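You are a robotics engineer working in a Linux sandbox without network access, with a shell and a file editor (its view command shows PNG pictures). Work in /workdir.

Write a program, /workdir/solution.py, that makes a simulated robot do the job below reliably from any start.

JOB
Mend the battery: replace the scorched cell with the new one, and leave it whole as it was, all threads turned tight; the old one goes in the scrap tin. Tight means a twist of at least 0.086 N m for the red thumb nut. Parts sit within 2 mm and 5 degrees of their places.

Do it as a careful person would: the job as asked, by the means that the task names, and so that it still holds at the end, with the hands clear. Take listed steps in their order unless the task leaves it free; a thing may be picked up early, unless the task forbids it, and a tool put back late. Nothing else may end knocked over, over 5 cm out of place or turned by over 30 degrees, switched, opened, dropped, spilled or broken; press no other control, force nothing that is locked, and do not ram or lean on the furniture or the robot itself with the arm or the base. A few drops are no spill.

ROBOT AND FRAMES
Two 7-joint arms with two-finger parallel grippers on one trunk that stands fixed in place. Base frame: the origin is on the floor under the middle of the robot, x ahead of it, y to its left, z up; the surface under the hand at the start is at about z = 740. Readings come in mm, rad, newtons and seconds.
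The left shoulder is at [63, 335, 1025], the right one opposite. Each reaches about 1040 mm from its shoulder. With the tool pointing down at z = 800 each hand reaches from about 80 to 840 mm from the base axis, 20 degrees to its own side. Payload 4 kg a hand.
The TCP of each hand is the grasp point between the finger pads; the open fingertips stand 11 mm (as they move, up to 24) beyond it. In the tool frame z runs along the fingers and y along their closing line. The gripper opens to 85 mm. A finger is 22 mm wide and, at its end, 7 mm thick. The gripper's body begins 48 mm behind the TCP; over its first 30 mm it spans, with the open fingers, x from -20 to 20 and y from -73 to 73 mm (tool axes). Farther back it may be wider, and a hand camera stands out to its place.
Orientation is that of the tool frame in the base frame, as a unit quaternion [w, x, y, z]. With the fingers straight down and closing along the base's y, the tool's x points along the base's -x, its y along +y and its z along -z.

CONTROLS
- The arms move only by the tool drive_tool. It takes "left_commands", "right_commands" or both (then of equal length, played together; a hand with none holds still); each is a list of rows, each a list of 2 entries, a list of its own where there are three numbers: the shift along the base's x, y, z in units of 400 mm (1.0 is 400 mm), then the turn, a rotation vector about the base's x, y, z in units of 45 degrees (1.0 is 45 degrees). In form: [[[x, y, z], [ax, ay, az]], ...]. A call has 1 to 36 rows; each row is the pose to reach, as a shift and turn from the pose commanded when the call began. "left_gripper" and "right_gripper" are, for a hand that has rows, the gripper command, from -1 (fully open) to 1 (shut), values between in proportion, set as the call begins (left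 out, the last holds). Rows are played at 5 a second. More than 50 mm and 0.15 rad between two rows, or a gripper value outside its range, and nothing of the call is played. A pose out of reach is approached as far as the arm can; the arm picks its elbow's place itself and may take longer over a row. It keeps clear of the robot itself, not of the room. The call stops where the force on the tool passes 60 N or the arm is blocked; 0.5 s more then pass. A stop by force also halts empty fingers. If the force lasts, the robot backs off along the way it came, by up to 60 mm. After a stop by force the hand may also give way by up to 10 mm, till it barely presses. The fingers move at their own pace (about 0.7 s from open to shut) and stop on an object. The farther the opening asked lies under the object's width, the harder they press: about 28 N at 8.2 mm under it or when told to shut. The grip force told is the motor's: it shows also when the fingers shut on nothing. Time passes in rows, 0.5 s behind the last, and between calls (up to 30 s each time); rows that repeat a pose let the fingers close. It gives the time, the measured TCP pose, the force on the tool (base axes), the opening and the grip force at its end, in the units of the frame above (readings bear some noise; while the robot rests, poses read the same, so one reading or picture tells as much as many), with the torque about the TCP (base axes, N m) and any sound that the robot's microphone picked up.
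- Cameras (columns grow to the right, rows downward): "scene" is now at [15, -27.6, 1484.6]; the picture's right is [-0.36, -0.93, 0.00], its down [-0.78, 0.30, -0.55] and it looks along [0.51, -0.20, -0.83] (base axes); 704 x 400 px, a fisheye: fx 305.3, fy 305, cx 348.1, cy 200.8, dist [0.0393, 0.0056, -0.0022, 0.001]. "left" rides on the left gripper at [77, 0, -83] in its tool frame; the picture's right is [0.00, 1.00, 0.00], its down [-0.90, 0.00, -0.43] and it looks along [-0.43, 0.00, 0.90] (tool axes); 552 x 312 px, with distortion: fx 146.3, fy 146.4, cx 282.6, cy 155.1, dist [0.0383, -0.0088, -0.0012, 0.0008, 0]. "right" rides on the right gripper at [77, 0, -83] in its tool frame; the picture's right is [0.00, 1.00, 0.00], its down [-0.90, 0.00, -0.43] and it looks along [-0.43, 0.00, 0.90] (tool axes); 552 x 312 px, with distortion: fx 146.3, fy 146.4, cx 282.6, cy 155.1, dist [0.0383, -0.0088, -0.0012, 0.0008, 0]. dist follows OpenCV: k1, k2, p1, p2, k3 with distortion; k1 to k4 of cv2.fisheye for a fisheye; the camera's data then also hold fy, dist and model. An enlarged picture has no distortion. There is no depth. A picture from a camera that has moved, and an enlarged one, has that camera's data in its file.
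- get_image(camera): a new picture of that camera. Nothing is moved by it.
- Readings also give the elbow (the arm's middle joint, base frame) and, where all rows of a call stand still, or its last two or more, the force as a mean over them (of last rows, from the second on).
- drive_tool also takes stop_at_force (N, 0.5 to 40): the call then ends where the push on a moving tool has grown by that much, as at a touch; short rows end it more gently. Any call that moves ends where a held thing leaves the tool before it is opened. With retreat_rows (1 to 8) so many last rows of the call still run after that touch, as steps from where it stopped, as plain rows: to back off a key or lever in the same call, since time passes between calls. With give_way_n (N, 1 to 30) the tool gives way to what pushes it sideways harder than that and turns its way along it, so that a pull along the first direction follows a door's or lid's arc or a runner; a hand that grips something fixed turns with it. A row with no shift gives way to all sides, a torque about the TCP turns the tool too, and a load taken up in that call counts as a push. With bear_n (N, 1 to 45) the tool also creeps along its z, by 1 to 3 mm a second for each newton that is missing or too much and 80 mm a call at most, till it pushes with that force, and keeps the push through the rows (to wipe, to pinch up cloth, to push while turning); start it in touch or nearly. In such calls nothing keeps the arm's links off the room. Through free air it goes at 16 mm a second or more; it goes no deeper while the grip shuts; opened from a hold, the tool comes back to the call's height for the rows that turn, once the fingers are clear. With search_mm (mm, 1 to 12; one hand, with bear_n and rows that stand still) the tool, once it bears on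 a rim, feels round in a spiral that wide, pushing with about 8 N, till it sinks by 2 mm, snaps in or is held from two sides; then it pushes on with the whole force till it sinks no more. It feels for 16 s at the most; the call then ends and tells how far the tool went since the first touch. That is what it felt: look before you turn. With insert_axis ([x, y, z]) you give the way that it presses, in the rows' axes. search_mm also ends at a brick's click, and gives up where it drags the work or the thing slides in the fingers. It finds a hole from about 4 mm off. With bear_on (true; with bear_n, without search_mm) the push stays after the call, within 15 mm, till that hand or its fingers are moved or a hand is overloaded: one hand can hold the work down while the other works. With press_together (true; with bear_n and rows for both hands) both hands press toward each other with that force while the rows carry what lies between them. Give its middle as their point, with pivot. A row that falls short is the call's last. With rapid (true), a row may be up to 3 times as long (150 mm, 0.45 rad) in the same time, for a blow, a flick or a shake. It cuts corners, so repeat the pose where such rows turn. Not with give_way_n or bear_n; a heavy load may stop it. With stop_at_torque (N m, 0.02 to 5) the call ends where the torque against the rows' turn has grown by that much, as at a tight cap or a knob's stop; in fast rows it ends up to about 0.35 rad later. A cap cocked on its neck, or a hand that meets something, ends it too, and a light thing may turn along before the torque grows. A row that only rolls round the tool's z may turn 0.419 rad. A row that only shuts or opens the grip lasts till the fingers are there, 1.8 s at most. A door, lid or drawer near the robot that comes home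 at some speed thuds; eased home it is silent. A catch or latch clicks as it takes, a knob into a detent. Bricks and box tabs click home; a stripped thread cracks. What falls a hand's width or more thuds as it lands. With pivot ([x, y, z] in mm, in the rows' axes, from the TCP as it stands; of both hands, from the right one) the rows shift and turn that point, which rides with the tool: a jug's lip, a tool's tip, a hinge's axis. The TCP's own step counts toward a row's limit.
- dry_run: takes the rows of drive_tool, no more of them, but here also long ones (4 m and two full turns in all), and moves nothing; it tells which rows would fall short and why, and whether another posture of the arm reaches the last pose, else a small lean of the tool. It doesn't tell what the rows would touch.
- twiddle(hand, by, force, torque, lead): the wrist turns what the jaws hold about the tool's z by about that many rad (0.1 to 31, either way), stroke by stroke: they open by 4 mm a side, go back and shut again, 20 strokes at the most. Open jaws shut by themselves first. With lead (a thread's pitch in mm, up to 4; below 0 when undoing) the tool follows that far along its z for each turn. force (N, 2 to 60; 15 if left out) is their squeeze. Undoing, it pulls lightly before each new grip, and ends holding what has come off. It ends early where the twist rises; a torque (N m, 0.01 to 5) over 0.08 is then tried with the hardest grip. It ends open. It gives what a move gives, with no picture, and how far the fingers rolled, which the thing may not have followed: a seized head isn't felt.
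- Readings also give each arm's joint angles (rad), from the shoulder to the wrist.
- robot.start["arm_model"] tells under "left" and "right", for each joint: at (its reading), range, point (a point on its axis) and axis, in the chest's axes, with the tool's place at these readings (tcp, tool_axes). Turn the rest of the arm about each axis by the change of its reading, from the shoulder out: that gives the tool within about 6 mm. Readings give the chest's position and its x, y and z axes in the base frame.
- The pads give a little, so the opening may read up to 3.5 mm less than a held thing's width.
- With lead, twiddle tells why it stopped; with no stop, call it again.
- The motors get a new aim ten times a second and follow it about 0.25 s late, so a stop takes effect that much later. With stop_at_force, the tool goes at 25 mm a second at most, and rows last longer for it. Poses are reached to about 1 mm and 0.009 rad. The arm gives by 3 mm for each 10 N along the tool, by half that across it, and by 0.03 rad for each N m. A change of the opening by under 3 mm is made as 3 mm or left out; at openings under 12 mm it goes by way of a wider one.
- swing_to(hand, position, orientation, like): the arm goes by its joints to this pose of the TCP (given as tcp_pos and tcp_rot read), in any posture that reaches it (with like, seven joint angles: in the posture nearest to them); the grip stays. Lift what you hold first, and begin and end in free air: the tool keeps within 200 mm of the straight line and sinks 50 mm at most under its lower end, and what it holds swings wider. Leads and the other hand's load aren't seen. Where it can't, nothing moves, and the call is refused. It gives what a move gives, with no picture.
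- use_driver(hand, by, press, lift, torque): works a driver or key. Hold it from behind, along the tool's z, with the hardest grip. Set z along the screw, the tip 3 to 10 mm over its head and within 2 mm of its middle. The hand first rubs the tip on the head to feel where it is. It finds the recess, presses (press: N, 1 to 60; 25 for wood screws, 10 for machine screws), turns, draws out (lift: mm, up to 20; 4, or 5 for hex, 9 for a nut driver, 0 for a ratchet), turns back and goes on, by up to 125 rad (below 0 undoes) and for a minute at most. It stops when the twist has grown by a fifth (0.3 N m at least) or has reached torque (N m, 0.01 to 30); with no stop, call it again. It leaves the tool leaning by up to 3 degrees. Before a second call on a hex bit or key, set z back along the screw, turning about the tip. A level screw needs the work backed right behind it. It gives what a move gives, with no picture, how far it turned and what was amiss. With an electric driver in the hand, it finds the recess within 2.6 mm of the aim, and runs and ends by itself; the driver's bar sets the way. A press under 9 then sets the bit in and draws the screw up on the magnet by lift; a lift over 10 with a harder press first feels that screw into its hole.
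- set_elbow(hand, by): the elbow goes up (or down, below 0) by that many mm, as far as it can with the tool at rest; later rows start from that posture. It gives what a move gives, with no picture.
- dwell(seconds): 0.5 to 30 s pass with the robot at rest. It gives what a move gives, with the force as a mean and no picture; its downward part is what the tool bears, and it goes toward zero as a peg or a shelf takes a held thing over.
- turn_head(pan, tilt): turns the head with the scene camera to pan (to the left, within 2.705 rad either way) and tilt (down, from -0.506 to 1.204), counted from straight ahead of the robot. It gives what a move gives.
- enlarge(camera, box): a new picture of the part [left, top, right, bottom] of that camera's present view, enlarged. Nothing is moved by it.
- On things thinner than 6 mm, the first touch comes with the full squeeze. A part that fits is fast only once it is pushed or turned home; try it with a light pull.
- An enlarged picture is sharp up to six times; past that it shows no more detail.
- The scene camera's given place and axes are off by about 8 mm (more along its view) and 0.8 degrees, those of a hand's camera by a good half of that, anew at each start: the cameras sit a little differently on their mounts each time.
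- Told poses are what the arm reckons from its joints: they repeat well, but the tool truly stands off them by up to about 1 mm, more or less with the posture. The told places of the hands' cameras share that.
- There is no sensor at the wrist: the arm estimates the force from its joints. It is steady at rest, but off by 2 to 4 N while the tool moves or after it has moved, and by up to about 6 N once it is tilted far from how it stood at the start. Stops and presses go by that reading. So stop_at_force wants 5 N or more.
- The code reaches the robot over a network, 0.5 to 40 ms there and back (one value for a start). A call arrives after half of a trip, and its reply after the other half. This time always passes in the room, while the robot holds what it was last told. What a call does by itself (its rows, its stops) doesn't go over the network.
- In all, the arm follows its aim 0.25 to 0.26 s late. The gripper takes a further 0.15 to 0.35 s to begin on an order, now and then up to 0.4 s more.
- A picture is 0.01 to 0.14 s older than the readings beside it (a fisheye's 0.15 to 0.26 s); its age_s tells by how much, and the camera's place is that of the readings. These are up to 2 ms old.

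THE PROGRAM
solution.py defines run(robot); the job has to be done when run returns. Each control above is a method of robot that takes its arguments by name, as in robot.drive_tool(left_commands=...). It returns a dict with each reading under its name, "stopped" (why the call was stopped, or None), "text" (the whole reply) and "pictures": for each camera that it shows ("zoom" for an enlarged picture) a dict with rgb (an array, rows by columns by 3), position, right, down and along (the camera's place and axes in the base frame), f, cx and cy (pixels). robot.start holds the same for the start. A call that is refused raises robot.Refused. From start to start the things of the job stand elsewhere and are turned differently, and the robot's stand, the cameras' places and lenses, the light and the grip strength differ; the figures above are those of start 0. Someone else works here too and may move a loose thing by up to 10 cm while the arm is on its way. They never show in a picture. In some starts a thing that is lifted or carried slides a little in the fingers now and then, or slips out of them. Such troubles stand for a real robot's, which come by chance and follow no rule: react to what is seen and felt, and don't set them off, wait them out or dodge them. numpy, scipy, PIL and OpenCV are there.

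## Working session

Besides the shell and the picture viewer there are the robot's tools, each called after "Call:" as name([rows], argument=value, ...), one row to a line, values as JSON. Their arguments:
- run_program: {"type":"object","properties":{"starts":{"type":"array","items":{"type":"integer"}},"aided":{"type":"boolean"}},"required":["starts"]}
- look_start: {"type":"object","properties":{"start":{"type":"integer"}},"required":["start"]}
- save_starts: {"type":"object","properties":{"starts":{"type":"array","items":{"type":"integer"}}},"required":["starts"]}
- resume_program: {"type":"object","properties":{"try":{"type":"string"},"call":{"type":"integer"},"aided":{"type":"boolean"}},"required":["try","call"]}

Start 0 reads:
time: 0.0
left_tcp_pos: [375.7, -21.9, 1051.3]
left_tcp_rot: [0.001, 0.0, 1.0, 0.0]
left_wrist_force: [0.0, 0.0, 0.0]
left_torque: [0.0, 0.0, 0.0]
left_grip_width: 85.2
left_grip_force: 0.0
left_joint angles: [0.579, 0.429, -0.41, 1.33, 0.169, 1.415, 2.161]
left_elbow: [208.1, 240.0, 1408.0]
right_tcp_pos: [257.6, -380.7, 1055.7]
right_tcp_rot: [-0.001, 0.0, 1.0, 0.0]
right_wrist_force: [0.0, 0.0, 0.0]
right_torque: [0.0, 0.0, 0.0]
right_grip_width: 85.2
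right_grip_force: 0.0
right_joint angles: [-1.443, -0.394, -0.744, 2.016, -0.265, 1.428, -2.363]
right_elbow: [31.9, -167.1, 1412.0]
chest position: [0.1, -0.0, 1024.7]
chest axes: [[1.0, 0.0, 0.0], [0.0, 1.0, 0.0], [0.0, 0.0, 1.0]]
head pan, tilt: [-0.372, 0.988]
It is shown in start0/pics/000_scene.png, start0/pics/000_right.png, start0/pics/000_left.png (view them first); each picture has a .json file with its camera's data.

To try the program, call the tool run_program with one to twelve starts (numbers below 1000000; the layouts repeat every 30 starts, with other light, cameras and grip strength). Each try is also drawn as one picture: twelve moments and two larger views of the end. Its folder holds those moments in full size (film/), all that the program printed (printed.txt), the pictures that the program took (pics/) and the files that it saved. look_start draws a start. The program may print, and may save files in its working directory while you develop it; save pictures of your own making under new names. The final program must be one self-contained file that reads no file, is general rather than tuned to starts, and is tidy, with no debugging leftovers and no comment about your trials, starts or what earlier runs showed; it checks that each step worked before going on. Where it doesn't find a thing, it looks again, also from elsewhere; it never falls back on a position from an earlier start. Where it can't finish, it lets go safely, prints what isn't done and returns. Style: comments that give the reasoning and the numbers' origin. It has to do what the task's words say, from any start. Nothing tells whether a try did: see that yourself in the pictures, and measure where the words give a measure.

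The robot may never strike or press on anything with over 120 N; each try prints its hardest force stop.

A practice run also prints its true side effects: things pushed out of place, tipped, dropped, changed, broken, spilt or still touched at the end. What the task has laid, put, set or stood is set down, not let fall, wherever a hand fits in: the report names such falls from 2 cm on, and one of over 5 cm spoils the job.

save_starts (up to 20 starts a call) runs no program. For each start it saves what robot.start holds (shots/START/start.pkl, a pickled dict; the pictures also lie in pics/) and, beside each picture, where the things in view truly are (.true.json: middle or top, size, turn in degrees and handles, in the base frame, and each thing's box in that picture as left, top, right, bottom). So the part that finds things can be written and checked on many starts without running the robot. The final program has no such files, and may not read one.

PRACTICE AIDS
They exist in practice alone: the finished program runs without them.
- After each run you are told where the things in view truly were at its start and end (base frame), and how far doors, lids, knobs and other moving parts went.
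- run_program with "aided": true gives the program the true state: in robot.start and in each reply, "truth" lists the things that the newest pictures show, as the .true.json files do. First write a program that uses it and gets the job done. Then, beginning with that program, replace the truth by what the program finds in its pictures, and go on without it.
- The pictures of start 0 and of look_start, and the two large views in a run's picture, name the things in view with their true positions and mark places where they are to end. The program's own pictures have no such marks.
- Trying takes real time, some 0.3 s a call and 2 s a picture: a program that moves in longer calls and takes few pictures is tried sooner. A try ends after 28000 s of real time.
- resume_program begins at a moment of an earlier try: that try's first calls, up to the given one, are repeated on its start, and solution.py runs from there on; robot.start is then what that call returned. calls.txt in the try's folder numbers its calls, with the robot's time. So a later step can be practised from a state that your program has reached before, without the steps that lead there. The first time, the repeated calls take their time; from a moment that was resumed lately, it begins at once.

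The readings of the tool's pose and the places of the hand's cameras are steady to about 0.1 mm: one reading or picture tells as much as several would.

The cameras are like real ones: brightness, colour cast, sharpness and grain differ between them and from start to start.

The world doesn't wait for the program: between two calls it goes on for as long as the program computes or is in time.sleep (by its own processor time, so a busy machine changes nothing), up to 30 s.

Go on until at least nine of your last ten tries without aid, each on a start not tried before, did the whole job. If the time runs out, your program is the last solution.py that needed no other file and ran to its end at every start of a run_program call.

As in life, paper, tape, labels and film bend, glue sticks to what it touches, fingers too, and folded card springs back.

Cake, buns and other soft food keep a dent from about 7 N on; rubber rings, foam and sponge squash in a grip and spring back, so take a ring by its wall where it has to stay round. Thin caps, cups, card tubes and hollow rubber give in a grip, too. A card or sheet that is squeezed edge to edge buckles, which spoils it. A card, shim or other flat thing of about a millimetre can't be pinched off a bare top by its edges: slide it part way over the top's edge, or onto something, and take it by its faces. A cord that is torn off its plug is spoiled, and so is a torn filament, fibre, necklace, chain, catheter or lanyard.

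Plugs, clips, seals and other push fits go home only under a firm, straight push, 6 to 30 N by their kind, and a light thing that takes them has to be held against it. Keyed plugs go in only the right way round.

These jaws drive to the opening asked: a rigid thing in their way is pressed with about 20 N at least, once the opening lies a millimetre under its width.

```bash
cd /workdir; ls -laR . | head -50; cat start0/pics/*.json; nproc; free -g; python3 -V
```

```text
.:
total 16
drwxr-xr-x  4 agent agent 4096 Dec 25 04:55 .
drwxr-xr-x 22 root  root  4096 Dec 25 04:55 ..
drwxr-xr-x  2 agent agent 4096 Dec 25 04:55 pics
drwxr-xr-x  3 agent agent 4096 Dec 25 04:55 start0

./pics:
total 8
drwxr-xr-x 2 agent agent 4096 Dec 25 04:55 .
drwxr-xr-x 4 agent agent 4096 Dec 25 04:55 ..

./start0:
total 12
drwxr-xr-x 3 agent agent 4096 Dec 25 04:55 .
drwxr-xr-x 4 agent agent 4096 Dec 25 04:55 ..
drwxr-xr-x 2 agent agent 4096 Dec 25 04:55 pics

./start0/pics:
total 864
drwxr-xr-x 2 agent agent   4096 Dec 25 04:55 .
drwxr-xr-x 3 agent agent   4096 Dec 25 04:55 ..
-rw-r--r-- 1 agent agent    270 Jan  1  1970 000_left.json
-rw-r--r-- 1 agent agent 250950 Jan  1  1970 000_left.png
-rw-r--r-- 1 agent agent    267 Jan  1  1970 000_right.json
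-rw-r--r-- 1 agent agent 210831 Jan  1  1970 000_right.png
-rw-r--r-- 1 agent agent    269 Jan  1  1970 000_scene.json
-rw-r--r-- 1 agent agent 395722 Jan  1  1970 000_scene.png
{"position": [297.9, -21.6, 1133.4], "right": [-0.0011, 1.0, -0.0004], "down": [0.9018, 0.0012, 0.4321], "along": [0.4321, 0.0, -0.9018], "f": 146.3, "cx": 282.6, "cy": 155.1, "fy": 146.4, "dist": [0.0383, -0.0088, -0.0012, 0.0008, 0], "model": "radial", "age_s": 0.021}{"position": [180.4, -380.3, 1138.6], "right": [-0.0012, 1.0, -0.0], "down": [0.9028, 0.0011, 0.43], "along": [0.43, 0.0005, -0.9028], "f": 146.3, "cx": 282.6, "cy": 155.1, "fy": 146.4, "dist": [0.0383, -0.0088, -0.0012, 0.0008, 0], "model": "radial", "age_s": 0.042}{"position": [15.0, -27.6, 1484.6], "right": [-0.3626, -0.932, 0.0], "down": [-0.7782, 0.3028, -0.5502], "along": [0.5128, -0.1995, -0.835], "f": 305.3, "cx": 348.1, "cy": 200.8, "fy": 305.0, "dist": [0.0393, 0.0056, -0.0022, 0.001], "model": "fisheye", "age_s": 0.213}2
               total        used        free      shared  buff/cache   available
Mem:               3           0           3           0           0           3
Swap:              0           0           0
Python 3.13.15
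```

View /workdir/start0/pics/000_scene.png

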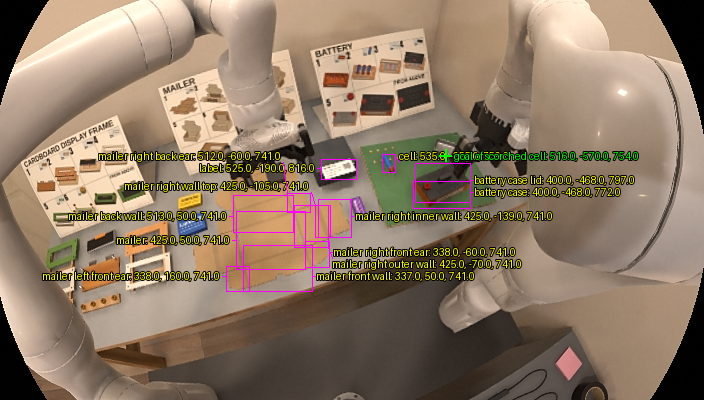

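View /workdir/start0/pics/000_right.png

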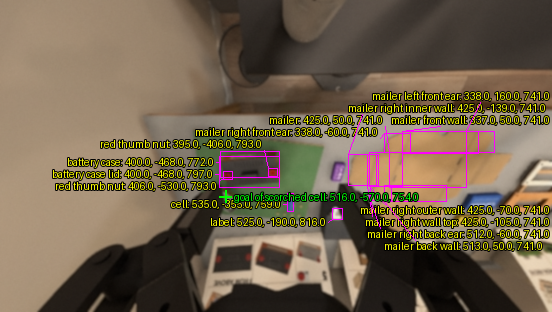

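View /workdir/start0/pics/000_left.png

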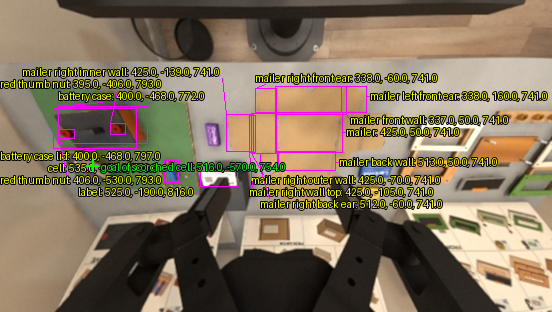

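Call:
save_starts(starts=[0,1,2,3,4,5,6,7,8,9,10,11,12,13,14,15,16,17,18,19])

```text
shots/0: start.pkl, pics/000_scene.true.json, pics/000_right.true.json, pics/000_left.true.json
shots/1: start.pkl, pics/000_scene.true.json, pics/000_right.true.json, pics/000_left.true.json
shots/2: start.pkl, pics/000_scene.true.json, pics/000_right.true.json, pics/000_left.true.json
shots/3: start.pkl, pics/000_scene.true.json, pics/000_right.true.json, pics/000_left.true.json
shots/4: start.pkl, pics/000_scene.true.json, pics/000_right.true.json, pics/000_left.true.json
shots/5: start.pkl, pics/000_scene.true.json, pics/000_right.true.json, pics/000_left.true.json
shots/6: start.pkl, pics/000_scene.true.json, pics/000_right.true.json, pics/000_left.true.json
shots/7: start.pkl, pics/000_scene.true.json, pics/000_right.true.json, pics/000_left.true.json
shots/8: start.pkl, pics/000_scene.true.json, pics/000_right.true.json, pics/000_left.true.json
shots/9: start.pkl, pics/000_scene.true.json, pics/000_right.true.json, pics/000_left.true.json
shots/10: start.pkl, pics/000_scene.true.json, pics/000_right.true.json, pics/000_left.true.json
shots/11: start.pkl, pics/000_scene.true.json, pics/000_right.true.json, pics/000_left.true.json
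shots/12: start.pkl, pics/000_scene.true.json, pics/000_right.true.json, pics/000_left.true.json
shots/13: start.pkl, pics/000_scene.true.json, pics/000_right.true.json, pics/000_left.true.json
shots/14: start.pkl, pics/000_scene.true.json, pics/000_right.true.json, pics/000_left.true.json
shots/15: start.pkl, pics/000_scene.true.json, pics/000_right.true.json, pics/000_left.true.json
shots/16: start.pkl, pics/000_scene.true.json, pics/000_right.true.json, pics/000_left.true.json
shots/17: start.pkl, pics/000_scene.true.json, pics/000_right.true.json, pics/000_left.true.json
shots/18: start.pkl, pics/000_scene.true.json, pics/000_right.true.json, pics/000_left.true.json
shots/19: start.pkl, pics/000_scene.true.json, pics/000_right.true.json, pics/000_left.true.json
```

Call:
save_starts(starts=[20,21,22,23,24,25,26,27,28,29])

```text
shots/20: start.pkl, pics/000_scene.true.json, pics/000_right.true.json, pics/000_left.true.json
shots/21: start.pkl, pics/000_scene.true.json, pics/000_right.true.json, pics/000_left.true.json
shots/22: start.pkl, pics/000_scene.true.json, pics/000_right.true.json, pics/000_left.true.json
shots/23: start.pkl, pics/000_scene.true.json, pics/000_right.true.json, pics/000_left.true.json
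shots/24: start.pkl, pics/000_scene.true.json, pics/000_right.true.json, pics/000_left.true.json
shots/25: start.pkl, pics/000_scene.true.json, pics/000_right.true.json, pics/000_left.true.json
shots/26: start.pkl, pics/000_scene.true.json, pics/000_right.true.json, pics/000_left.true.json
shots/27: start.pkl, pics/000_scene.true.json, pics/000_right.true.json, pics/000_left.true.json
shots/28: start.pkl, pics/000_scene.true.json, pics/000_right.true.json, pics/000_left.true.json
shots/29: start.pkl, pics/000_scene.true.json, pics/000_right.true.json, pics/000_left.true.json
```

```bash
cd /workdir; ls -R shots/0; cat shots/0/pics/000_scene.true.json; echo; cat shots/0/pics/000_right.true.json; python3 -c "
import pickle
d=pickle.load(open('shots/0/start.pkl','rb'))
for k,v in d.items():
    if k=='pictures':
        for c,p in v.items(): print(c,{kk:(vv if kk!='rgb' else vv.shape) for kk,vv in p.items()})
    else: print(k,repr(v))
"; pip list 2>/dev/null
```

```text
shots/0:
pics
start.pkl

shots/0/pics:
000_left.json
000_left.png
000_left.true.json
000_right.json
000_right.png
000_right.true.json
000_scene.json
000_scene.png
000_scene.true.json
{"time_s": 0.0, "things": [{"name": "battery case", "centre": [400.0, -468.0, 772.0], "size": [150.0, 84.0, 44.0], "yaw": -85.0, "tilt": 0, "foot_top_z": [750.0, 794.0], "box": [413, 181, 470, 208]}, {"name": "battery case lid", "centre": [400.0, -468.0, 797.0], "size": [150.0, 84.0, 28.0], "yaw": -85.0, "tilt": 0, "foot_top_z": [783.0, 811.0], "box": [415, 163, 470, 202]}, {"name": "cell", "centre": [535.0, -355.0, 759.0], "size": [18.0, 65.0, 18.0], "yaw": 88.0, "tilt": 11, "foot_top_z": [748.0, 770.0], "box": [382, 154, 395, 172]}, {"name": "red thumb nut", "centre": [395.0, -406.0, 793.0], "size": [22.0, 22.0, 12.0], "yaw":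 -85.0, "tilt": 0, "foot_top_z": [787.0, 799.0]}, {"name": "red thumb nut", "centre": [406.0, -530.0, 793.0], "size": [22.0, 22.0, 12.0], "yaw": -85.0, "tilt": 0, "foot_top_z": [787.0, 799.0]}, {"name": "scrap tin", "top": [516.0, -570.0, 754.0], "size": [94.0, 54.0], "yaw": -133.0}, {"name": "mailer right front ear", "centre": [338.0, -60.0, 741.0], "handles": [[342.0, -79.0, 741.0]], "moves": "turns", "axis": [-1.0, 0.0, 0.0], "pivot": [336.0, -35.0, 741.0], "now": -0.0, "shut_open": [90.0, 0.0], "box": [305, 241, 329, 267]}, {"name": "mailer right outer wall", "centre": [425.0, -70.0, 741.0], "moves": "turns", "axis": [-1.0, 0.0, 0.0], "pivot": [425.0, -38.0, 741.0], "now": -0.0, "shut_open": [90.0, 0.0], "box": [294, 205, 328, 247]}, {"name": "mailer front wall", "centre": [337.0, 50.0, 741.0], "moves": "turns", "axis": [0.0, 1.0, 0.0], "pivot": [368.0, 50.0, 741.0], "now": 0.0, "shut_open": [90.0, 0.0], "box": [243, 245, 312, 291]}, {"name": "mailer", "centre": [425.0, 50.0, 741.0], "size": [176.0, 113.0, 3.0], "yaw": -90.0, "tilt": 0, "foot_top_z": [740.0, 743.0], "box": [236, 211, 305, 269]}, {"name": "mailer right wall top", "centre": [425.0, -105.0, 741.0], "moves": "turns", "axis": [-1.0, 0.0, 0.0], "pivot": [425.0, -101.0, 741.0], "now": 0.0, "shut_open": [90.0, 0.0], "box": [315, 205, 330, 237]}, {"name": "label", "centre": [525.0, -190.0, 816.0], "size": [88.0, 44.0, 0.0], "yaw": -90.0, "tilt": 0, "foot_top_z": [815.0, 816.0], "box": [321, 159, 356, 179]}, {"name": "mailer right inner wall", "centre": [425.0, -139.0, 741.0], "handles": [[425.0, -162.0, 741.0]], "moves": "turns", "axis": [-1.0, 0.0, 0.0], "pivot": [425.0, -108.0, 741.0], "now": 0.0, "shut_open": [90.0, 0.0], "box": [318, 199, 351, 237]}, {"name": "mailer right back ear", "centre": [512.0, -60.0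, 741.0], "handles": [[508.0, -79.0, 741.0]], "moves": "turns", "axis": [-1.0, 0.0, 0.0], "pivot": [514.0, -35.0, 741.0], "now": 0.0, "shut_open": [90.0, 0.0], "box": [287, 193, 310, 212]}, {"name": "mailer back wall", "centre": [513.0, 50.0, 741.0], "moves": "turns", "axis": [0.0, -1.0, 0.0], "pivot": [481.0, 50.0, 741.0], "now": -0.0, "shut_open": [90.0, 0.0], "box": [233, 195, 293, 232]}, {"name": "mailer left front ear", "centre": [338.0, 160.0, 741.0], "handles": [[342.0, 179.0, 741.0]], "moves": "turns", "axis": [1.0, 0.0, 0.0], "pivot": [336.0, 135.0, 741.0], "now": -0.0, "shut_open": [90.0, 0.0], "box": [226, 266, 249, 291]}]}
{"time_s": 0.0, "things": [{"name": "battery case", "centre": [400.0, -468.0, 772.0], "size": [150.0, 84.0, 44.0], "yaw": -85.0, "tilt": 0, "foot_top_z": [750.0, 794.0], "box": [220, 151, 279, 177]}, {"name": "battery case lid", "centre": [400.0, -468.0, 797.0], "size": [150.0, 84.0, 28.0], "yaw": -85.0, "tilt": 0, "foot_top_z": [783.0, 811.0], "box": [219, 156, 279, 187]}, {"name": "cell", "centre": [535.0, -355.0, 759.0], "size": [18.0, 65.0, 18.0], "yaw": 88.0, "tilt": 11, "foot_top_z": [748.0, 770.0], "box": [287, 193, 293, 211]}, {"name": "red thumb nut", "centre": [395.0, -406.0, 793.0], "size": [22.0, 22.0, 12.0], "yaw": -85.0, "tilt": 0, "foot_top_z": [787.0, 799.0], "box": [268, 168, 277, 176]}, {"name": "red thumb nut", "centre": [406.0, -530.0, 793.0], "size": [22.0, 22.0, 12.0], "yaw": -85.0, "tilt": 0, "foot_top_z": [787.0, 799.0], "box": [223, 171, 232, 179]}, {"name": "scrap tin", "top": [516.0, -570.0, 754.0], "size": [94.0, 54.0], "yaw": -133.0}, {"name": "mailer right front ear", "centre": [338.0, -60.0, 741.0], "handles": [[342.0, -79.0, 741.0]], "moves": "turns", "axis": [-1.0, 0.0, 0.0], "pivot": [336.0, -35.0, 741.0],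 "now": -0.0, "shut_open": [90.0, 0.0], "box": [384, 133, 410, 152]}, {"name": "mailer right outer wall", "centre": [425.0, -70.0, 741.0], "moves": "turns", "axis": [-1.0, 0.0, 0.0], "pivot": [425.0, -38.0, 741.0], "now": -0.0, "shut_open": [90.0, 0.0], "box": [369, 152, 402, 186]}, {"name": "mailer front wall", "centre": [337.0, 50.0, 741.0], "moves": "turns", "axis": [0.0, 1.0, 0.0], "pivot": [368.0, 50.0, 741.0], "now": 0.0, "shut_open": [90.0, 0.0], "box": [402, 131, 478, 153]}, {"name": "mailer", "centre": [425.0, 50.0, 741.0], "size": [176.0, 113.0, 3.0], "yaw": -90.0, "tilt": 0, "foot_top_z": [740.0, 743.0], "box": [389, 152, 466, 187]}, {"name": "mailer right wall top", "centre": [425.0, -105.0, 741.0], "moves": "turns", "axis": [-1.0, 0.0, 0.0], "pivot": [425.0, -101.0, 741.0], "now": 0.0, "shut_open": [90.0, 0.0], "box": [367, 154, 378, 185]}, {"name": "label", "centre": [525.0, -190.0, 816.0], "size": [88.0, 44.0, 0.0], "yaw": -90.0, "tilt": 0, "foot_top_z": [815.0, 816.0], "box": [332, 208, 342, 219]}, {"name": "mailer right inner wall", "centre": [425.0, -139.0, 741.0], "handles": [[425.0, -162.0, 741.0]], "moves": "turns", "axis": [-1.0, 0.0, 0.0], "pivot": [425.0, -108.0, 741.0], "now": 0.0, "shut_open": [90.0, 0.0], "box": [348, 154, 376, 185]}, {"name": "mailer right back ear", "centre": [512.0, -60.0, 741.0], "handles": [[508.0, -79.0, 741.0]], "moves": "turns", "axis": [-1.0, 0.0, 0.0], "pivot": [514.0, -35.0, 741.0], "now": 0.0, "shut_open": [90.0, 0.0], "box": [370, 186, 391, 200]}, {"name": "mailer back wall", "centre": [513.0, 50.0, 741.0], "moves": "turns", "axis": [0.0, -1.0, 0.0], "pivot": [481.0, 50.0, 741.0], "now": -0.0, "shut_open": [90.0, 0.0], "box": [384, 185, 446, 201]}, {"name": "mailer left front ear", "centre": [338.0, 160.0, 741.0],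 "handles": [[342.0, 179.0, 741.0]], "moves": "turns", "axis": [1.0, 0.0, 0.0], "pivot": [336.0, 135.0, 741.0], "now": -0.0, "shut_open": [90.0, 0.0], "box": [466, 131, 494, 152]}]}stopped None
text 'time: 0.0\nleft_tcp_pos: [375.7, -21.9, 1051.3]\nleft_tcp_rot: [0.001, 0.0, 1.0, 0.0]\nleft_wrist_force: [0.0, 0.0, 0.0]\nleft_torque: [0.0, 0.0, 0.0]\nleft_grip_width: 85.2\nleft_grip_force: 0.0\nleft_joint angles: [0.579, 0.429, -0.41, 1.33, 0.169, 1.415, 2.161]\nleft_elbow: [208.1, 240.0, 1408.0]\nright_tcp_pos: [257.6, -380.7, 1055.7]\nright_tcp_rot: [-0.001, 0.0, 1.0, 0.0]\nright_wrist_force: [0.0, 0.0, 0.0]\nright_torque: [0.0, 0.0, 0.0]\nright_grip_width: 85.2\nright_grip_force: 0.0\nright_joint angles: [-1.443, -0.394, -0.744, 2.016, -0.265, 1.428, -2.363]\nright_elbow: [31.9, -167.1, 1412.0]\nchest position: [0.1, -0.0, 1024.7]\nchest axes: [[1.0, 0.0, 0.0], [0.0, 1.0, 0.0], [0.0, 0.0, 1.0]]\nhead pan, tilt: [-0.372, 0.988]'
time 0.0
left_tcp_pos [375.7, -21.9, 1051.3]
left_tcp_rot [0.001, 0.0, 1.0, 0.0]
left_wrist_force [0.0, 0.0, 0.0]
left_torque [0.0, 0.0, 0.0]
left_grip_width 85.2
left_grip_force 0.0
left_joint angles [0.579, 0.429, -0.41, 1.33, 0.169, 1.415, 2.161]
left_elbow [208.1, 240.0, 1408.0]
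right_tcp_pos [257.6, -380.7, 1055.7]
right_tcp_rot [-0.001, 0.0, 1.0, 0.0]
right_wrist_force [0.0, 0.0, 0.0]
right_torque [0.0, 0.0, 0.0]
right_grip_width 85.2
right_grip_force 0.0
right_joint angles [-1.443, -0.394, -0.744, 2.016, -0.265, 1.428, -2.363]
right_elbow [31.9, -167.1, 1412.0]
chest position [0.1, -0.0, 1024.7]
chest axes [[1.0, 0.0, 0.0], [0.0, 1.0, 0.0], [0.0, 0.0, 1.0]]
head pan, tilt [-0.372, 0.988]
scene {'position': array([  15. ,  -27.6, 1484.6]), 'right': array([-0.3626, -0.932 ,  0.    ]), 'down': array([-0.7782,  0.3028, -0.5502]), 'along': array([ 0.5128, -0.1995, -0.835 ]), 'f': 305.3, 'cx': 348.1, 'cy': 200.8, 'fy': 305.0, 'dist': array([ 0.0393,  0.0056, -0.0022,  0.001 ]), 'model': 'fisheye', 'age_s': 0.213, 'rgb': (400, 704, 3)}
right {'position': array([ 180.4, -380.3, 1138.6]), 'right': array([-0.0012,  1.    , -0.    ]), 'down': array([0.9028, 0.0011, 0.43  ]), 'along': array([ 4.300e-01,  5.000e-04, -9.028e-01]), 'f': 146.3, 'cx': 282.6, 'cy': 155.1, 'fy': 146.4, 'dist': array([ 0.0383, -0.0088, -0.0012,  0.0008,  0.    ]), 'model': 'radial', 'age_s': 0.042, 'rgb': (312, 552, 3)}
left {'position': array([ 297.9,  -21.6, 1133.4]), 'right': array([-1.1e-03,  1.0e+00, -4.0e-04]), 'down': array([0.9018, 0.0012, 0.4321]), 'along': array([ 0.4321,  0.    , -0.9018]), 'f': 146.3, 'cx': 282.6, 'cy': 155.1, 'fy': 146.4, 'dist': array([ 0.0383, -0.0088, -0.0012,  0.0008,  0.    ]), 'model': 'radial', 'age_s': 0.021, 'rgb': (312, 552, 3)}
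arm_model {'left': {'at': [0.57875, 0.43005, -0.41068, 1.32959, 0.17017, 1.41476, 2.16002], 'range': [[-3.05433, 3.05433], [-2.19911, 2.19911], [-3.05433, 3.05433], [0.03491, 2.53073], [-3.05433, 3.05433], [-2.04204, 2.04204], [-3.05433, 3.05433]], 'point': [[60.0, 330.0, -128.4], [62.9, 334.5, 0.0], [139.9, 291.9, 191.2], [208.2, 240.3, 383.5], [317.4, 65.4, 352.5], [375.4, -21.7, 336.1], [375.5, -21.9, 168.7]], 'axis': [[0.0, 0.0, -1.0], [0.5469, 0.8372, 0.0], [0.349, -0.228, 0.909], [0.8053, 0.5691, -0.1665], [0.5488, -0.8216, -0.1541], [0.8316, 0.5553, 0.0008], [0.0014, -0.0006, -1.0]], 'slides': [False, False, False, False, False, False, False], 'tcp': [375.7, -22.0, 26.6], 'tool_axes': [[-1.0, 0.0004, -0.0014], [0.0004, 1.0, -0.0006], [0.0014, -0.0006, -1.0]]}, 'right': {'at': [-1.44409, -0.39427, -0.74351, 2.0162, -0.26477, 1.42803, -2.36318], 'range': [[-3.05433, 3.05433], [-2.19911, 2.19911], [-3.05433, 3.05433], [0.03491, 2.53073], [-3.05433, 3.05433], [-2.04204, 2.04204], [-3.05433, 3.05433]], 'point': [[60.0, -330.0, -128.4], [54.7, -330.7, 0.0], [38.1, -251.3, 194.2], [32.1, -166.6, 386.8], [183.0, -307.0, 355.4], [257.8, -380.5, 340.3], [257.7, -380.5, 172.9]], 'axis': [[0.0, 0.0, 1.0], [0.992, 0.1264, 0.0], [0.0485, -0.381, -0.9233], [0.6512, 0.713, -0.26], [-0.7044, 0.6953, 0.1427], [0.7024, 0.7118, -0.0011], [0.001, 0.0005, 1.0]], 'slides': [False, False, False, False, False, False, False], 'tcp': [257.6, -380.6, 30.8], 'tool_axes': [[-1.0, 0.0002, 0.001], [0.0002, 1.0, -0.0005], [-0.001, -0.0005, -1.0]]}}
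```

```bash
cd /workdir; python3 -c "
import pickle,json,glob
import numpy as np
for s in range(30):
    d=pickle.load(open(f'shots/{s}/start.pkl','rb'))
    T={}
    for c in ['scene','right','left']:
        for t in json.load(open(f'shots/{s}/pics/000_{c}.true.json'))['things']:
            if 'mailer' in t['name'] or 'label' in t['name']: continue
            T[(t['name'],tuple(t.get('centre',t.get('top'))))]=t
    print(s,'L',d['left_tcp_pos'],'R',d['right_tcp_pos'],d['right_tcp_rot'],d['head pan, tilt'], d['chest position'])
    for k,t in T.items():
        if any(w in t['name'] for w in ['batt','cell','nut','tin']): print('    ',k,t.get('size'),t.get('yaw'),t.get('tilt'))
"; python3 -c "
import cv2,scipy,numpy,PIL; print(cv2.__version__,scipy.__version__,numpy.__version__,PIL.__version__)"; python3 -c "import matplotlib"; python3 -c "import torch";  python3 -c "import sklearn"
```

```text
0 L [375.7, -21.9, 1051.3] R [257.6, -380.7, 1055.7] [-0.001, 0.0, 1.0, 0.0] [-0.372, 0.988] [0.1, -0.0, 1024.7]
     ('battery case', (400.0, -468.0, 772.0)) [150.0, 84.0, 44.0] -85.0 0
     ('battery case lid', (400.0, -468.0, 797.0)) [150.0, 84.0, 28.0] -85.0 0
     ('cell', (535.0, -355.0, 759.0)) [18.0, 65.0, 18.0] 88.0 11
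     ('red thumb nut', (395.0, -406.0, 793.0)) [22.0, 22.0, 12.0] -85.0 0
     ('red thumb nut', (406.0, -530.0, 793.0)) [22.0, 22.0, 12.0] -85.0 0
     ('scrap tin', (516.0, -570.0, 754.0)) [94.0, 54.0] -133.0 None
1 L [538.3, -70.5, 1073.4] R [488.1, -514.5, 1069.7] [0.001, 0.0, 1.0, -0.001] [-0.557, 0.562] [0.0, -0.1, 1024.9]
     ('battery case', (404.0, -343.0, 772.0)) [150.0, 84.0, 44.0] -77.0 0
     ('battery case lid', (404.0, -343.0, 797.0)) [150.0, 84.0, 28.0] -77.0 0
     ('cell', (545.0, -385.0, 759.0)) [18.0, 65.0, 18.0] -144.0 0
     ('red thumb nut', (390.0, -283.0, 793.0)) [22.0, 22.0, 12.0] -77.0 0
     ('red thumb nut', (417.0, -404.0, 793.0)) [22.0, 22.0, 12.0] -77.0 0
     ('scrap tin', (389.0, -548.0, 754.0)) [94.0, 54.0] -42.0 None
     ('scrap tin', (389.0, -548.0, 761.0)) [100.0, 60.0, 22.0] -42.0 0
2 L [543.1, -37.1, 1064.3] R [473.1, -585.2, 1016.4] [0.0, 0.001, 1.0, 0.0] [-0.258, 0.89] [-0.1, -0.1, 1024.7]
     ('battery case', (418.0, -406.0, 772.0)) [150.0, 84.0, 44.0] -102.0 0
     ('battery case lid', (418.0, -406.0, 797.0)) [150.0, 84.0, 28.0] -102.0 0
     ('cell', (573.0, -406.0, 759.0)) [18.0, 65.0, 18.0] -19.0 0
     ('red thumb nut', (431.0, -345.0, 793.0)) [22.0, 22.0, 12.0] -102.0 0
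     ('red thumb nut', (405.0, -466.0, 793.0)) [22.0, 22.0, 12.0] -102.0 0
     ('scrap tin', (411.0, -618.0, 754.0)) [94.0, 54.0] -74.0 None
     ('scrap tin', (411.0, -618.0, 761.0)) [100.0, 60.0, 22.0] -74.0 0
3 L [450.9, -90.5, 1050.6] R [462.0, -594.0, 1059.2] [0.0, 0.0, 1.0, 0.0] [-0.494, 1.196] [0.0, 0.1, 1024.7]
     ('battery case', (462.0, -510.0, 772.0)) [150.0, 84.0, 44.0] -86.0 0
     ('battery case lid', (462.0, -510.0, 797.0)) [150.0, 84.0, 28.0] -86.0 0
     ('cell', (527.0, -358.0, 759.0)) [18.0, 65.0, 18.0] -127.0 0
     ('red thumb nut', (457.0, -448.0, 793.0)) [22.0, 22.0, 12.0] -86.0 0
     ('red thumb nut', (466.0, -571.0, 793.0)) [22.0, 22.0, 12.0] -86.0 0
     ('scrap tin', (583.0, -601.0, 754.0)) [94.0, 54.0] 115.0 None
     ('scrap tin', (583.0, -601.0, 761.0)) [100.0, 60.0, 22.0] 115.0 0
4 L [373.7, -43.3, 1036.1] R [417.8, -555.2, 1064.2] [-0.001, 0.0, 1.0, 0.0] [-1.089, 0.562] [0.1, 0.1, 1024.6]
     ('battery case', (403.0, -557.0, 772.0)) [150.0, 84.0, 44.0] -94.0 0
     ('battery case lid', (403.0, -557.0, 797.0)) [150.0, 84.0, 28.0] -94.0 0
     ('cell', (403.0, -423.0, 759.0)) [18.0, 65.0, 18.0] -161.0 0
     ('red thumb nut', (408.0, -496.0, 793.0)) [22.0, 22.0, 12.0] -94.0 0
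     ('red thumb nut', (399.0, -619.0, 793.0)) [22.0, 22.0, 12.0] -94.0 0
     ('scrap tin', (559.0, -525.0, 754.0)) [94.0, 54.0] -156.0 None
5 L [376.3, -1.5, 1092.2] R [463.1, -592.6, 1029.0] [-0.001, -0.001, 1.0, 0.001] [-1.059, 0.648] [-0.1, 0.1, 1024.9]
     ('battery case', (368.0, -444.0, 772.0)) [150.0, 84.0, 44.0] -78.0 0
     ('battery case lid', (368.0, -444.0, 797.0)) [150.0, 84.0, 28.0] -78.0 0
     ('cell', (556.0, -339.0, 759.0)) [18.0, 65.0, 18.0] -88.0 5
     ('red thumb nut', (356.0, -384.0, 793.0)) [22.0, 22.0, 12.0] -78.0 0
     ('red thumb nut', (381.0, -505.0, 793.0)) [22.0, 22.0, 12.0] -78.0 0
     ('scrap tin', (424.0, -608.0, 754.0)) [94.0, 54.0] -83.0 None
     ('scrap tin', (424.0, -608.0, 761.0)) [100.0, 60.0, 22.0] -83.0 0
6 L [376.4, -0.6, 1035.8] R [398.4, -493.2, 1102.0] [0.0, 0.0, 1.0, 0.0] [-0.691, 1.082] [-0.3, 0.0, 1024.8]
     ('battery case', (472.0, -565.0, 772.0)) [150.0, 84.0, 44.0] -82.0 0
     ('battery case lid', (472.0, -565.0, 797.0)) [150.0, 84.0, 28.0] -82.0 0
     ('cell', (518.0, -413.0, 759.0)) [18.0, 65.0, 18.0] -176.0 0
     ('red thumb nut', (464.0, -504.0, 793.0)) [22.0, 22.0, 12.0] -82.0 0
     ('red thumb nut', (480.0, -626.0, 793.0)) [22.0, 22.0, 12.0] -82.0 0
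     ('scrap tin', (623.0, -599.0, 754.0)) [94.0, 54.0] 91.0 None
7 L [376.0, -16.0, 1057.6] R [414.2, -520.6, 996.0] [0.001, 0.001, 1.0, 0.001] [-0.771, 0.592] [-0.0, -0.1, 1024.7]
     ('battery case', (370.0, -423.0, 772.0)) [150.0, 84.0, 44.0] -76.0 0
     ('battery case lid', (370.0, -423.0, 797.0)) [150.0, 84.0, 28.0] -76.0 0
     ('cell', (491.0, -317.0, 759.0)) [18.0, 65.0, 18.0] -84.0 3
     ('red thumb nut', (355.0, -363.0, 793.0)) [22.0, 22.0, 12.0] -76.0 0
     ('red thumb nut', (385.0, -483.0, 793.0)) [22.0, 22.0, 12.0] -76.0 0
     ('scrap tin', (492.0, -441.0, 754.0)) [94.0, 54.0] -90.0 None
     ('scrap tin', (492.0, -441.0, 761.0)) [100.0, 60.0, 22.0] -90.0 0
8 L [543.3, -13.3, 1064.2] R [467.9, -589.3, 1048.2] [0.0, 0.0, 1.0, 0.0] [-0.887, 0.717] [-0.1, -0.1, 1024.7]
     ('battery case', (469.0, -516.0, 772.0)) [150.0, 84.0, 44.0] -81.0 0
     ('battery case lid', (469.0, -516.0, 797.0)) [150.0, 84.0, 28.0] -81.0 0
     ('cell', (670.0, -337.0, 759.0)) [18.0, 65.0, 18.0] 74.0 0
     ('red thumb nut', (459.0, -455.0, 793.0)) [22.0, 22.0, 12.0] -81.0 0
     ('red thumb nut', (478.0, -577.0, 793.0)) [22.0, 22.0, 12.0] -81.0 0
     ('scrap tin', (642.0, -503.0, 754.0)) [94.0, 54.0] -128.0 None
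     ('scrap tin', (642.0, -503.0, 761.0)) [100.0, 60.0, 22.0] -128.0 0
9 L [543.9, -11.8, 1063.8] R [481.7, -503.9, 1041.1] [0.0, -0.001, 1.0, 0.0] [-0.911, 1.04] [-0.0, 0.1, 1024.8]
     ('battery case', (430.0, -461.0, 772.0)) [150.0, 84.0, 44.0] -96.0 0
     ('battery case lid', (430.0, -461.0, 797.0)) [150.0, 84.0, 28.0] -96.0 0
     ('cell', (497.0, -616.0, 759.0)) [18.0, 65.0, 18.0] 179.0 0
     ('red thumb nut', (436.0, -399.0, 793.0)) [22.0, 22.0, 12.0] -96.0 0
     ('red thumb nut', (423.0, -523.0, 793.0)) [22.0, 22.0, 12.0] -96.0 0
     ('scrap tin', (588.0, -524.0, 754.0)) [94.0, 54.0] -140.0 None
     ('scrap tin', (588.0, -524.0, 761.0)) [100.0, 60.0, 22.0] -140.0 0
10 L [373.5, -46.8, 995.5] R [470.1, -546.4, 1027.3] [0.0, 0.0, 1.0, 0.0] [-1.127, 0.813] [-0.0, -0.0, 1024.9]
     ('battery case', (439.0, -497.0, 772.0)) [150.0, 84.0, 44.0] -66.0 0
     ('battery case lid', (439.0, -497.0, 797.0)) [150.0, 84.0, 28.0] -66.0 0
     ('cell', (539.0, -329.0, 759.0)) [18.0, 65.0, 18.0] 67.0 0
     ('red thumb nut', (413.0, -441.0, 793.0)) [22.0, 22.0, 12.0] -66.0 0
     ('red thumb nut', (464.0, -554.0, 793.0)) [22.0, 22.0, 12.0] -66.0 0
     ('scrap tin', (598.0, -447.0, 754.0)) [94.0, 54.0] -10.0 None
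11 L [454.7, -67.2, 1101.7] R [484.8, -575.4, 995.0] [0.0, 0.001, 1.0, -0.001] [-0.463, 0.744] [-0.0, 0.0, 1024.8]
     ('battery case', (435.0, -574.0, 772.0)) [150.0, 84.0, 44.0] -79.0 0
     ('battery case lid', (435.0, -574.0, 797.0)) [150.0, 84.0, 28.0] -79.0 0
     ('cell', (462.0, -439.0, 759.0)) [18.0, 65.0, 18.0] 126.0 0
     ('red thumb nut', (423.0, -513.0, 793.0)) [22.0, 22.0, 12.0] -79.0 0
     ('red thumb nut', (446.0, -635.0, 793.0)) [22.0, 22.0, 12.0] -79.0 0
     ('scrap tin', (561.0, -603.0, 754.0)) [94.0, 54.0] -174.0 None
     ('scrap tin', (561.0, -603.0, 761.0)) [100.0, 60.0, 22.0] -174.0 0
     ('battery leaflet', (775.0, -443.0, 873.0)) [420.0, 193.0, 265.0] -93.0 0
12 L [375.2, -35.5, 1041.9] R [485.8, -532.1, 1065.3] [0.001, 0.0, 1.0, 0.0] [-1.185, 0.944] [0.1, -0.2, 1024.8]
     ('battery case', (437.0, -553.0, 772.0)) [150.0, 84.0, 44.0] -105.0 0
     ('battery case lid', (437.0, -553.0, 797.0)) [150.0, 84.0, 28.0] -105.0 0
     ('cell', (590.0, -439.0, 759.0)) [18.0, 65.0, 18.0] -3.0 0
     ('red thumb nut', (453.0, -493.0, 793.0)) [22.0, 22.0, 12.0] -105.0 0
     ('red thumb nut', (421.0, -613.0, 793.0)) [22.0, 22.0, 12.0] -105.0 0
     ('scrap tin', (448.0, -397.0, 754.0)) [94.0, 54.0] -76.0 None
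     ('scrap tin', (448.0, -397.0, 761.0)) [100.0, 60.0, 22.0] -76.0 0
13 L [543.5, -17.1, 1083.8] R [424.1, -558.2, 1089.7] [0.001, -0.001, 1.0, -0.001] [-0.916, 0.621] [0.2, 0.0, 1024.8]
     ('battery case', (395.0, -475.0, 772.0)) [150.0, 84.0, 44.0] -53.0 0
     ('battery case lid', (395.0, -475.0, 797.0)) [150.0, 84.0, 28.0] -53.0 0
     ('cell', (481.0, -320.0, 759.0)) [18.0, 65.0, 18.0] -162.0 0
     ('red thumb nut', (358.0, -425.0, 793.0)) [22.0, 22.0, 12.0] -53.0 0
     ('red thumb nut', (432.0, -525.0, 793.0)) [22.0, 22.0, 12.0] -53.0 0
     ('scrap tin', (549.0, -430.0, 754.0)) [94.0, 54.0] 37.0 None
     ('scrap tin', (549.0, -430.0, 761.0)) [100.0, 60.0, 22.0] 37.0 0
14 L [543.4, -7.4, 1069.9] R [407.3, -476.7, 1095.9] [0.0, -0.001, 1.0, 0.0] [-0.771, 0.628] [-0.1, 0.0, 1024.9]
     ('battery case', (443.0, -512.0, 772.0)) [150.0, 84.0, 44.0] -72.0 0
     ('battery case lid', (443.0, -512.0, 797.0)) [150.0, 84.0, 28.0] -72.0 0
     ('cell', (488.0, -325.0, 759.0)) [18.0, 65.0, 18.0] 8.0 0
     ('red thumb nut', (424.0, -453.0, 793.0)) [22.0, 22.0, 12.0] -72.0 0
     ('red thumb nut', (463.0, -571.0, 793.0)) [22.0, 22.0, 12.0] -72.0 0
     ('scrap tin', (583.0, -484.0, 754.0)) [94.0, 54.0] -175.0 None
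15 L [375.7, -18.9, 995.7] R [408.3, -520.9, 1101.9] [-0.001, 0.0, 1.0, 0.0] [-1.068, 0.759] [0.0, -0.1, 1024.9]
     ('battery case', (383.0, -532.0, 772.0)) [150.0, 84.0, 44.0] -80.0 0
     ('battery case lid', (383.0, -532.0, 797.0)) [150.0, 84.0, 28.0] -80.0 0
     ('cell', (514.0, -366.0, 759.0)) [18.0, 65.0, 18.0] 148.0 0
     ('red thumb nut', (372.0, -471.0, 793.0)) [22.0, 22.0, 12.0] -80.0 0
     ('red thumb nut', (393.0, -593.0, 793.0)) [22.0, 22.0, 12.0] -80.0 0
     ('scrap tin', (530.0, -506.0, 754.0)) [94.0, 54.0] -154.0 None
16 L [374.2, -37.4, 1086.1] R [407.4, -552.5, 1024.0] [0.001, -0.001, 1.0, -0.001] [-0.656, 0.616] [-0.0, -0.0, 1024.7]
     ('battery case', (367.0, -554.0, 772.0)) [150.0, 84.0, 44.0] -81.0 0
     ('battery case lid', (367.0, -554.0, 797.0)) [150.0, 84.0, 28.0] -81.0 0
     ('cell', (527.0, -454.0, 759.0)) [18.0, 65.0, 18.0] 164.0 0
     ('red thumb nut', (358.0, -492.0, 793.0)) [22.0, 22.0, 12.0] -81.0 0
     ('red thumb nut', (377.0, -615.0, 793.0)) [22.0, 22.0, 12.0] -81.0 0
     ('scrap tin', (509.0, -602.0, 754.0)) [94.0, 54.0] -85.0 None
     ('scrap tin', (509.0, -602.0, 761.0)) [100.0, 60.0, 22.0] -85.0 0
17 L [372.9, -48.4, 1090.7] R [445.2, -527.0, 1050.5] [0.0, -0.001, 1.0, 0.0] [-0.326, 1.004] [-0.1, 0.1, 1024.8]
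     ('battery case', (495.0, -547.0, 772.0)) [150.0, 84.0, 44.0] -81.0 0
     ('battery case lid', (495.0, -547.0, 797.0)) [150.0, 84.0, 28.0] -81.0 0
     ('cell', (600.0, -539.0, 759.0)) [18.0, 65.0, 18.0] 2.0 0
     ('red thumb nut', (486.0, -485.0, 793.0)) [22.0, 22.0, 12.0] -81.0 0
     ('red thumb nut', (504.0, -608.0, 793.0)) [22.0, 22.0, 12.0] -81.0 0
     ('scrap tin', (482.0, -364.0, 754.0)) [94.0, 54.0] 32.0 None
     ('scrap tin', (482.0, -364.0, 761.0)) [100.0, 60.0, 22.0] 32.0 0
18 L [543.1, -28.0, 1074.9] R [326.1, -494.8, 1037.8] [0.0, 0.0, 1.0, 0.0] [-0.288, 0.834] [0.2, 0.1, 1024.8]
     ('battery case', (454.0, -508.0, 772.0)) [150.0, 84.0, 44.0] -79.0 0
     ('battery case lid', (454.0, -508.0, 797.0)) [150.0, 84.0, 28.0] -79.0 0
     ('cell', (654.0, -397.0, 754.0)) [18.0, 65.0, 18.0] 141.0 57
     ('red thumb nut', (443.0, -447.0, 793.0)) [22.0, 22.0, 12.0] -79.0 0
     ('red thumb nut', (466.0, -569.0, 793.0)) [22.0, 22.0, 12.0] -79.0 0
     ('scrap tin', (574.0, -586.0, 754.0)) [94.0, 54.0] -93.0 None
19 L [455.4, -62.9, 1102.3] R [392.3, -545.9, 998.3] [0.0, 0.0, 1.0, 0.0] [-0.792, 0.883] [0.1, -0.0, 1024.9]
     ('battery case', (389.0, -516.0, 772.0)) [150.0, 84.0, 44.0] -63.0 0
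     ('battery case lid', (389.0, -516.0, 797.0)) [150.0, 84.0, 28.0] -63.0 0
     ('cell', (498.0, -559.0, 759.0)) [18.0, 65.0, 18.0] -177.0 0
     ('red thumb nut', (361.0, -461.0, 793.0)) [22.0, 22.0, 12.0] -63.0 0
     ('red thumb nut', (418.0, -571.0, 793.0)) [22.0, 22.0, 12.0] -63.0 0
     ('scrap tin', (587.0, -515.0, 754.0)) [94.0, 54.0] -117.0 None
     ('scrap tin', (587.0, -515.0, 761.0)) [100.0, 60.0, 22.0] -117.0 0
20 L [374.3, -35.5, 1017.7] R [460.2, -595.6, 1021.7] [0.0, 0.0, 1.0, 0.0] [-0.628, 0.885] [0.0, -0.1, 1024.8]
     ('battery case', (431.0, -407.0, 772.0)) [150.0, 84.0, 44.0] -95.0 0
     ('battery case lid', (431.0, -407.0, 797.0)) [150.0, 84.0, 28.0] -95.0 0
     ('cell', (449.0, -602.0, 759.0)) [18.0, 65.0, 18.0] 34.0 0
     ('red thumb nut', (436.0, -345.0, 793.0)) [22.0, 22.0, 12.0] -95.0 0
     ('red thumb nut', (425.0, -469.0, 793.0)) [22.0, 22.0, 12.0] -95.0 0
     ('scrap tin', (592.0, -448.0, 754.0)) [94.0, 54.0] 119.0 None
21 L [451.1, -89.2, 1046.1] R [467.4, -589.4, 1017.8] [0.0, 0.0, 1.0, 0.0] [-1.115, 0.525] [0.2, 0.1, 1024.9]
     ('battery case', (431.0, -534.0, 772.0)) [150.0, 84.0, 44.0] -82.0 0
     ('battery case lid', (431.0, -534.0, 797.0)) [150.0, 84.0, 28.0] -82.0 0
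     ('cell', (419.0, -401.0, 759.0)) [18.0, 65.0, 18.0] 72.0 0
     ('red thumb nut', (422.0, -473.0, 793.0)) [22.0, 22.0, 12.0] -82.0 0
     ('red thumb nut', (440.0, -595.0, 793.0)) [22.0, 22.0, 12.0] -82.0 0
     ('scrap tin', (592.0, -481.0, 754.0)) [94.0, 54.0] -147.0 None
     ('scrap tin', (592.0, -481.0, 761.0)) [100.0, 60.0, 22.0] -147.0 0
22 L [538.2, -72.1, 1055.3] R [500.9, -560.8, 1008.7] [0.0, -0.001, 1.0, 0.0] [-0.391, 0.935] [0.1, -0.1, 1024.7]
     ('battery case', (450.0, -403.0, 772.0)) [150.0, 84.0, 44.0] -56.0 0
     ('battery case lid', (450.0, -403.0, 797.0)) [150.0, 84.0, 28.0] -56.0 0
     ('cell', (693.0, -316.0, 749.0)) [18.0, 65.0, 18.0] 27.0 67
     ('red thumb nut', (415.0, -352.0, 793.0)) [22.0, 22.0, 12.0] -56.0 0
     ('red thumb nut', (484.0, -455.0, 793.0)) [22.0, 22.0, 12.0] -56.0 0
     ('scrap tin', (594.0, -453.0, 754.0)) [94.0, 54.0] -95.0 None
     ('scrap tin', (594.0, -453.0, 761.0)) [100.0, 60.0, 22.0] -95.0 0
23 L [543.4, -0.0, 1069.1] R [446.8, -595.1, 993.0] [0.001, -0.001, 1.0, 0.0] [-0.365, 1.134] [0.2, 0.0, 1024.9]
     ('battery case', (410.0, -428.0, 772.0)) [150.0, 84.0, 44.0] -141.0 0
     ('battery case lid', (410.0, -428.0, 797.0)) [150.0, 84.0, 28.0] -141.0 0
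     ('cell', (360.0, -565.0, 759.0)) [18.0, 65.0, 18.0] -43.0 0
     ('red thumb nut', (459.0, -389.0, 793.0)) [22.0, 22.0, 12.0] -141.0 0
     ('red thumb nut', (362.0, -467.0, 793.0)) [22.0, 22.0, 12.0] -141.0 0
     ('scrap tin', (439.0, -626.0, 754.0)) [94.0, 54.0] -111.0 None
     ('scrap tin', (439.0, -626.0, 761.0)) [100.0, 60.0, 22.0] -111.0 0
24 L [374.0, -38.2, 1040.3] R [428.9, -456.3, 1063.7] [-0.001, -0.001, 1.0, 0.001] [-1.016, 0.782] [0.1, 0.0, 1024.8]
     ('battery case', (429.0, -412.0, 772.0)) [150.0, 84.0, 44.0] -65.0 0
     ('battery case lid', (429.0, -412.0, 797.0)) [150.0, 84.0, 28.0] -65.0 0
     ('cell', (587.0, -438.0, 759.0)) [18.0, 65.0, 18.0] 163.0 0
     ('red thumb nut', (403.0, -356.0, 793.0)) [22.0, 22.0, 12.0] -65.0 0
     ('red thumb nut', (455.0, -469.0, 793.0)) [22.0, 22.0, 12.0] -65.0 0
     ('scrap tin', (492.0, -559.0, 754.0)) [94.0, 54.0] 152.0 None
     ('scrap tin', (492.0, -559.0, 761.0)) [100.0, 60.0, 22.0] 152.0 0
25 L [376.2, -6.2, 1020.0] R [474.5, -521.8, 1046.3] [0.0, 0.0, 1.0, 0.0] [-0.833, 1.021] [-0.1, 0.1, 1024.5]
     ('battery case', (400.0, -446.0, 772.0)) [150.0, 84.0, 44.0] -64.0 0
     ('battery case lid', (400.0, -446.0, 797.0)) [150.0, 84.0, 28.0] -64.0 0
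     ('cell', (567.0, -313.0, 759.0)) [18.0, 65.0, 18.0] 6.0 0
     ('red thumb nut', (373.0, -390.0, 793.0)) [22.0, 22.0, 12.0] -64.0 0
     ('red thumb nut', (427.0, -502.0, 793.0)) [22.0, 22.0, 12.0] -64.0 0
     ('scrap tin', (527.0, -503.0, 754.0)) [94.0, 54.0] -89.0 None
     ('scrap tin', (527.0, -503.0, 761.0)) [100.0, 60.0, 22.0] -89.0 0
26 L [452.0, -86.5, 1057.4] R [399.4, -575.0, 1025.0] [0.0, 0.0, 1.0, 0.0] [-0.318, 1.002] [-0.0, -0.0, 1024.8]
     ('battery case', (397.0, -331.0, 772.0)) [150.0, 84.0, 44.0] -86.0 0
     ('battery case lid', (397.0, -331.0, 797.0)) [150.0, 84.0, 28.0] -86.0 0
     ('cell', (495.0, -364.0, 759.0)) [18.0, 65.0, 18.0] 79.0 0
     ('red thumb nut', (392.0, -270.0, 793.0)) [22.0, 22.0, 12.0] -86.0 0
     ('red thumb nut', (402.0, -393.0, 793.0)) [22.0, 22.0, 12.0] -86.0 0
     ('scrap tin', (465.0, -514.0, 754.0)) [94.0, 54.0] -115.0 None
     ('scrap tin', (465.0, -514.0, 761.0)) [100.0, 60.0, 22.0] -115.0 0
27 L [374.2, -34.5, 1024.1] R [481.8, -578.5, 1057.8] [0.0, 0.001, 1.0, -0.001] [-1.21, 0.817] [0.0, -0.1, 1024.8]
     ('battery case', (435.0, -463.0, 772.0)) [150.0, 84.0, 44.0] -105.0 0
     ('battery case lid', (435.0, -463.0, 797.0)) [150.0, 84.0, 28.0] -105.0 0
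     ('cell', (678.0, -443.0, 749.0)) [18.0, 65.0, 18.0] -172.0 56
     ('red thumb nut', (451.0, -403.0, 793.0)) [22.0, 22.0, 12.0] -105.0 0
     ('red thumb nut', (419.0, -523.0, 793.0)) [22.0, 22.0, 12.0] -105.0 0
     ('scrap tin', (464.0, -643.0, 754.0)) [94.0, 54.0] 151.0 None
     ('scrap tin', (464.0, -643.0, 761.0)) [100.0, 60.0, 22.0] 151.0 0
28 L [373.2, -48.5, 1030.4] R [406.0, -505.3, 1101.8] [-0.001, 0.0, 1.0, 0.0] [-0.243, 0.679] [-0.1, -0.0, 1024.8]
     ('battery case', (425.0, -537.0, 772.0)) [150.0, 84.0, 44.0] -98.0 0
     ('battery case lid', (425.0, -537.0, 797.0)) [150.0, 84.0, 28.0] -98.0 0
     ('cell', (376.0, -397.0, 759.0)) [18.0, 65.0, 18.0] -51.0 0
     ('red thumb nut', (433.0, -475.0, 793.0)) [22.0, 22.0, 12.0] -98.0 0
     ('red thumb nut', (416.0, -598.0, 793.0)) [22.0, 22.0, 12.0] -98.0 0
     ('scrap tin', (537.0, -481.0, 754.0)) [94.0, 54.0] 100.0 None
29 L [541.7, -43.0, 1063.1] R [509.3, -553.9, 1022.5] [-0.001, 0.0, 1.0, 0.0] [-0.723, 0.675] [-0.1, 0.0, 1024.9]
     ('battery case', (413.0, -532.0, 772.0)) [150.0, 84.0, 44.0] -78.0 0
     ('battery case lid', (413.0, -532.0, 797.0)) [150.0, 84.0, 28.0] -78.0 0
     ('cell', (558.0, -383.0, 759.0)) [18.0, 65.0, 18.0] 176.0 0
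     ('red thumb nut', (401.0, -471.0, 793.0)) [22.0, 22.0, 12.0] -78.0 0
     ('red thumb nut', (426.0, -593.0, 793.0)) [22.0, 22.0, 12.0] -78.0 0
     ('scrap tin', (536.0, -515.0, 754.0)) [94.0, 54.0] 175.0 None
     ('scrap tin', (536.0, -515.0, 761.0)) [100.0, 60.0, 22.0] 175.0 0
     ('battery leaflet', (741.0, -420.0, 873.0)) [420.0, 193.0, 265.0] -82.0 0
4.12.0 1.16.1 2.3.5 12.3.0Traceback (most recent call last):
  File "<string>", line 1, in <module>
    import matplotlib
ModuleNotFoundError: No module named 'matplotlib'
Traceback (most recent call last):
  File "<string>", line 1, in <module>
    import torch
ModuleNotFoundError: No module named 'torch'
Traceback (most recent call last):
  File "<string>", line 1, in <module>
    import sklearn
ModuleNotFoundError: No module named 'sklearn'
```

```bash
cd /workdir; mkdir -p v; python3 -c "
import cv2,numpy as np
ims=[cv2.imread(f'shots/{s}/pics/000_scene.png') for s in range(30)]
for k in range(3):
    a=ims[k*10:k*10+9]
    cv2.imwrite(f'v/sc{k}.png',np.vstack([np.hstack(a[i*3:i*3+3]) for i in range(3)]))
"
```

```text
(no output)
```

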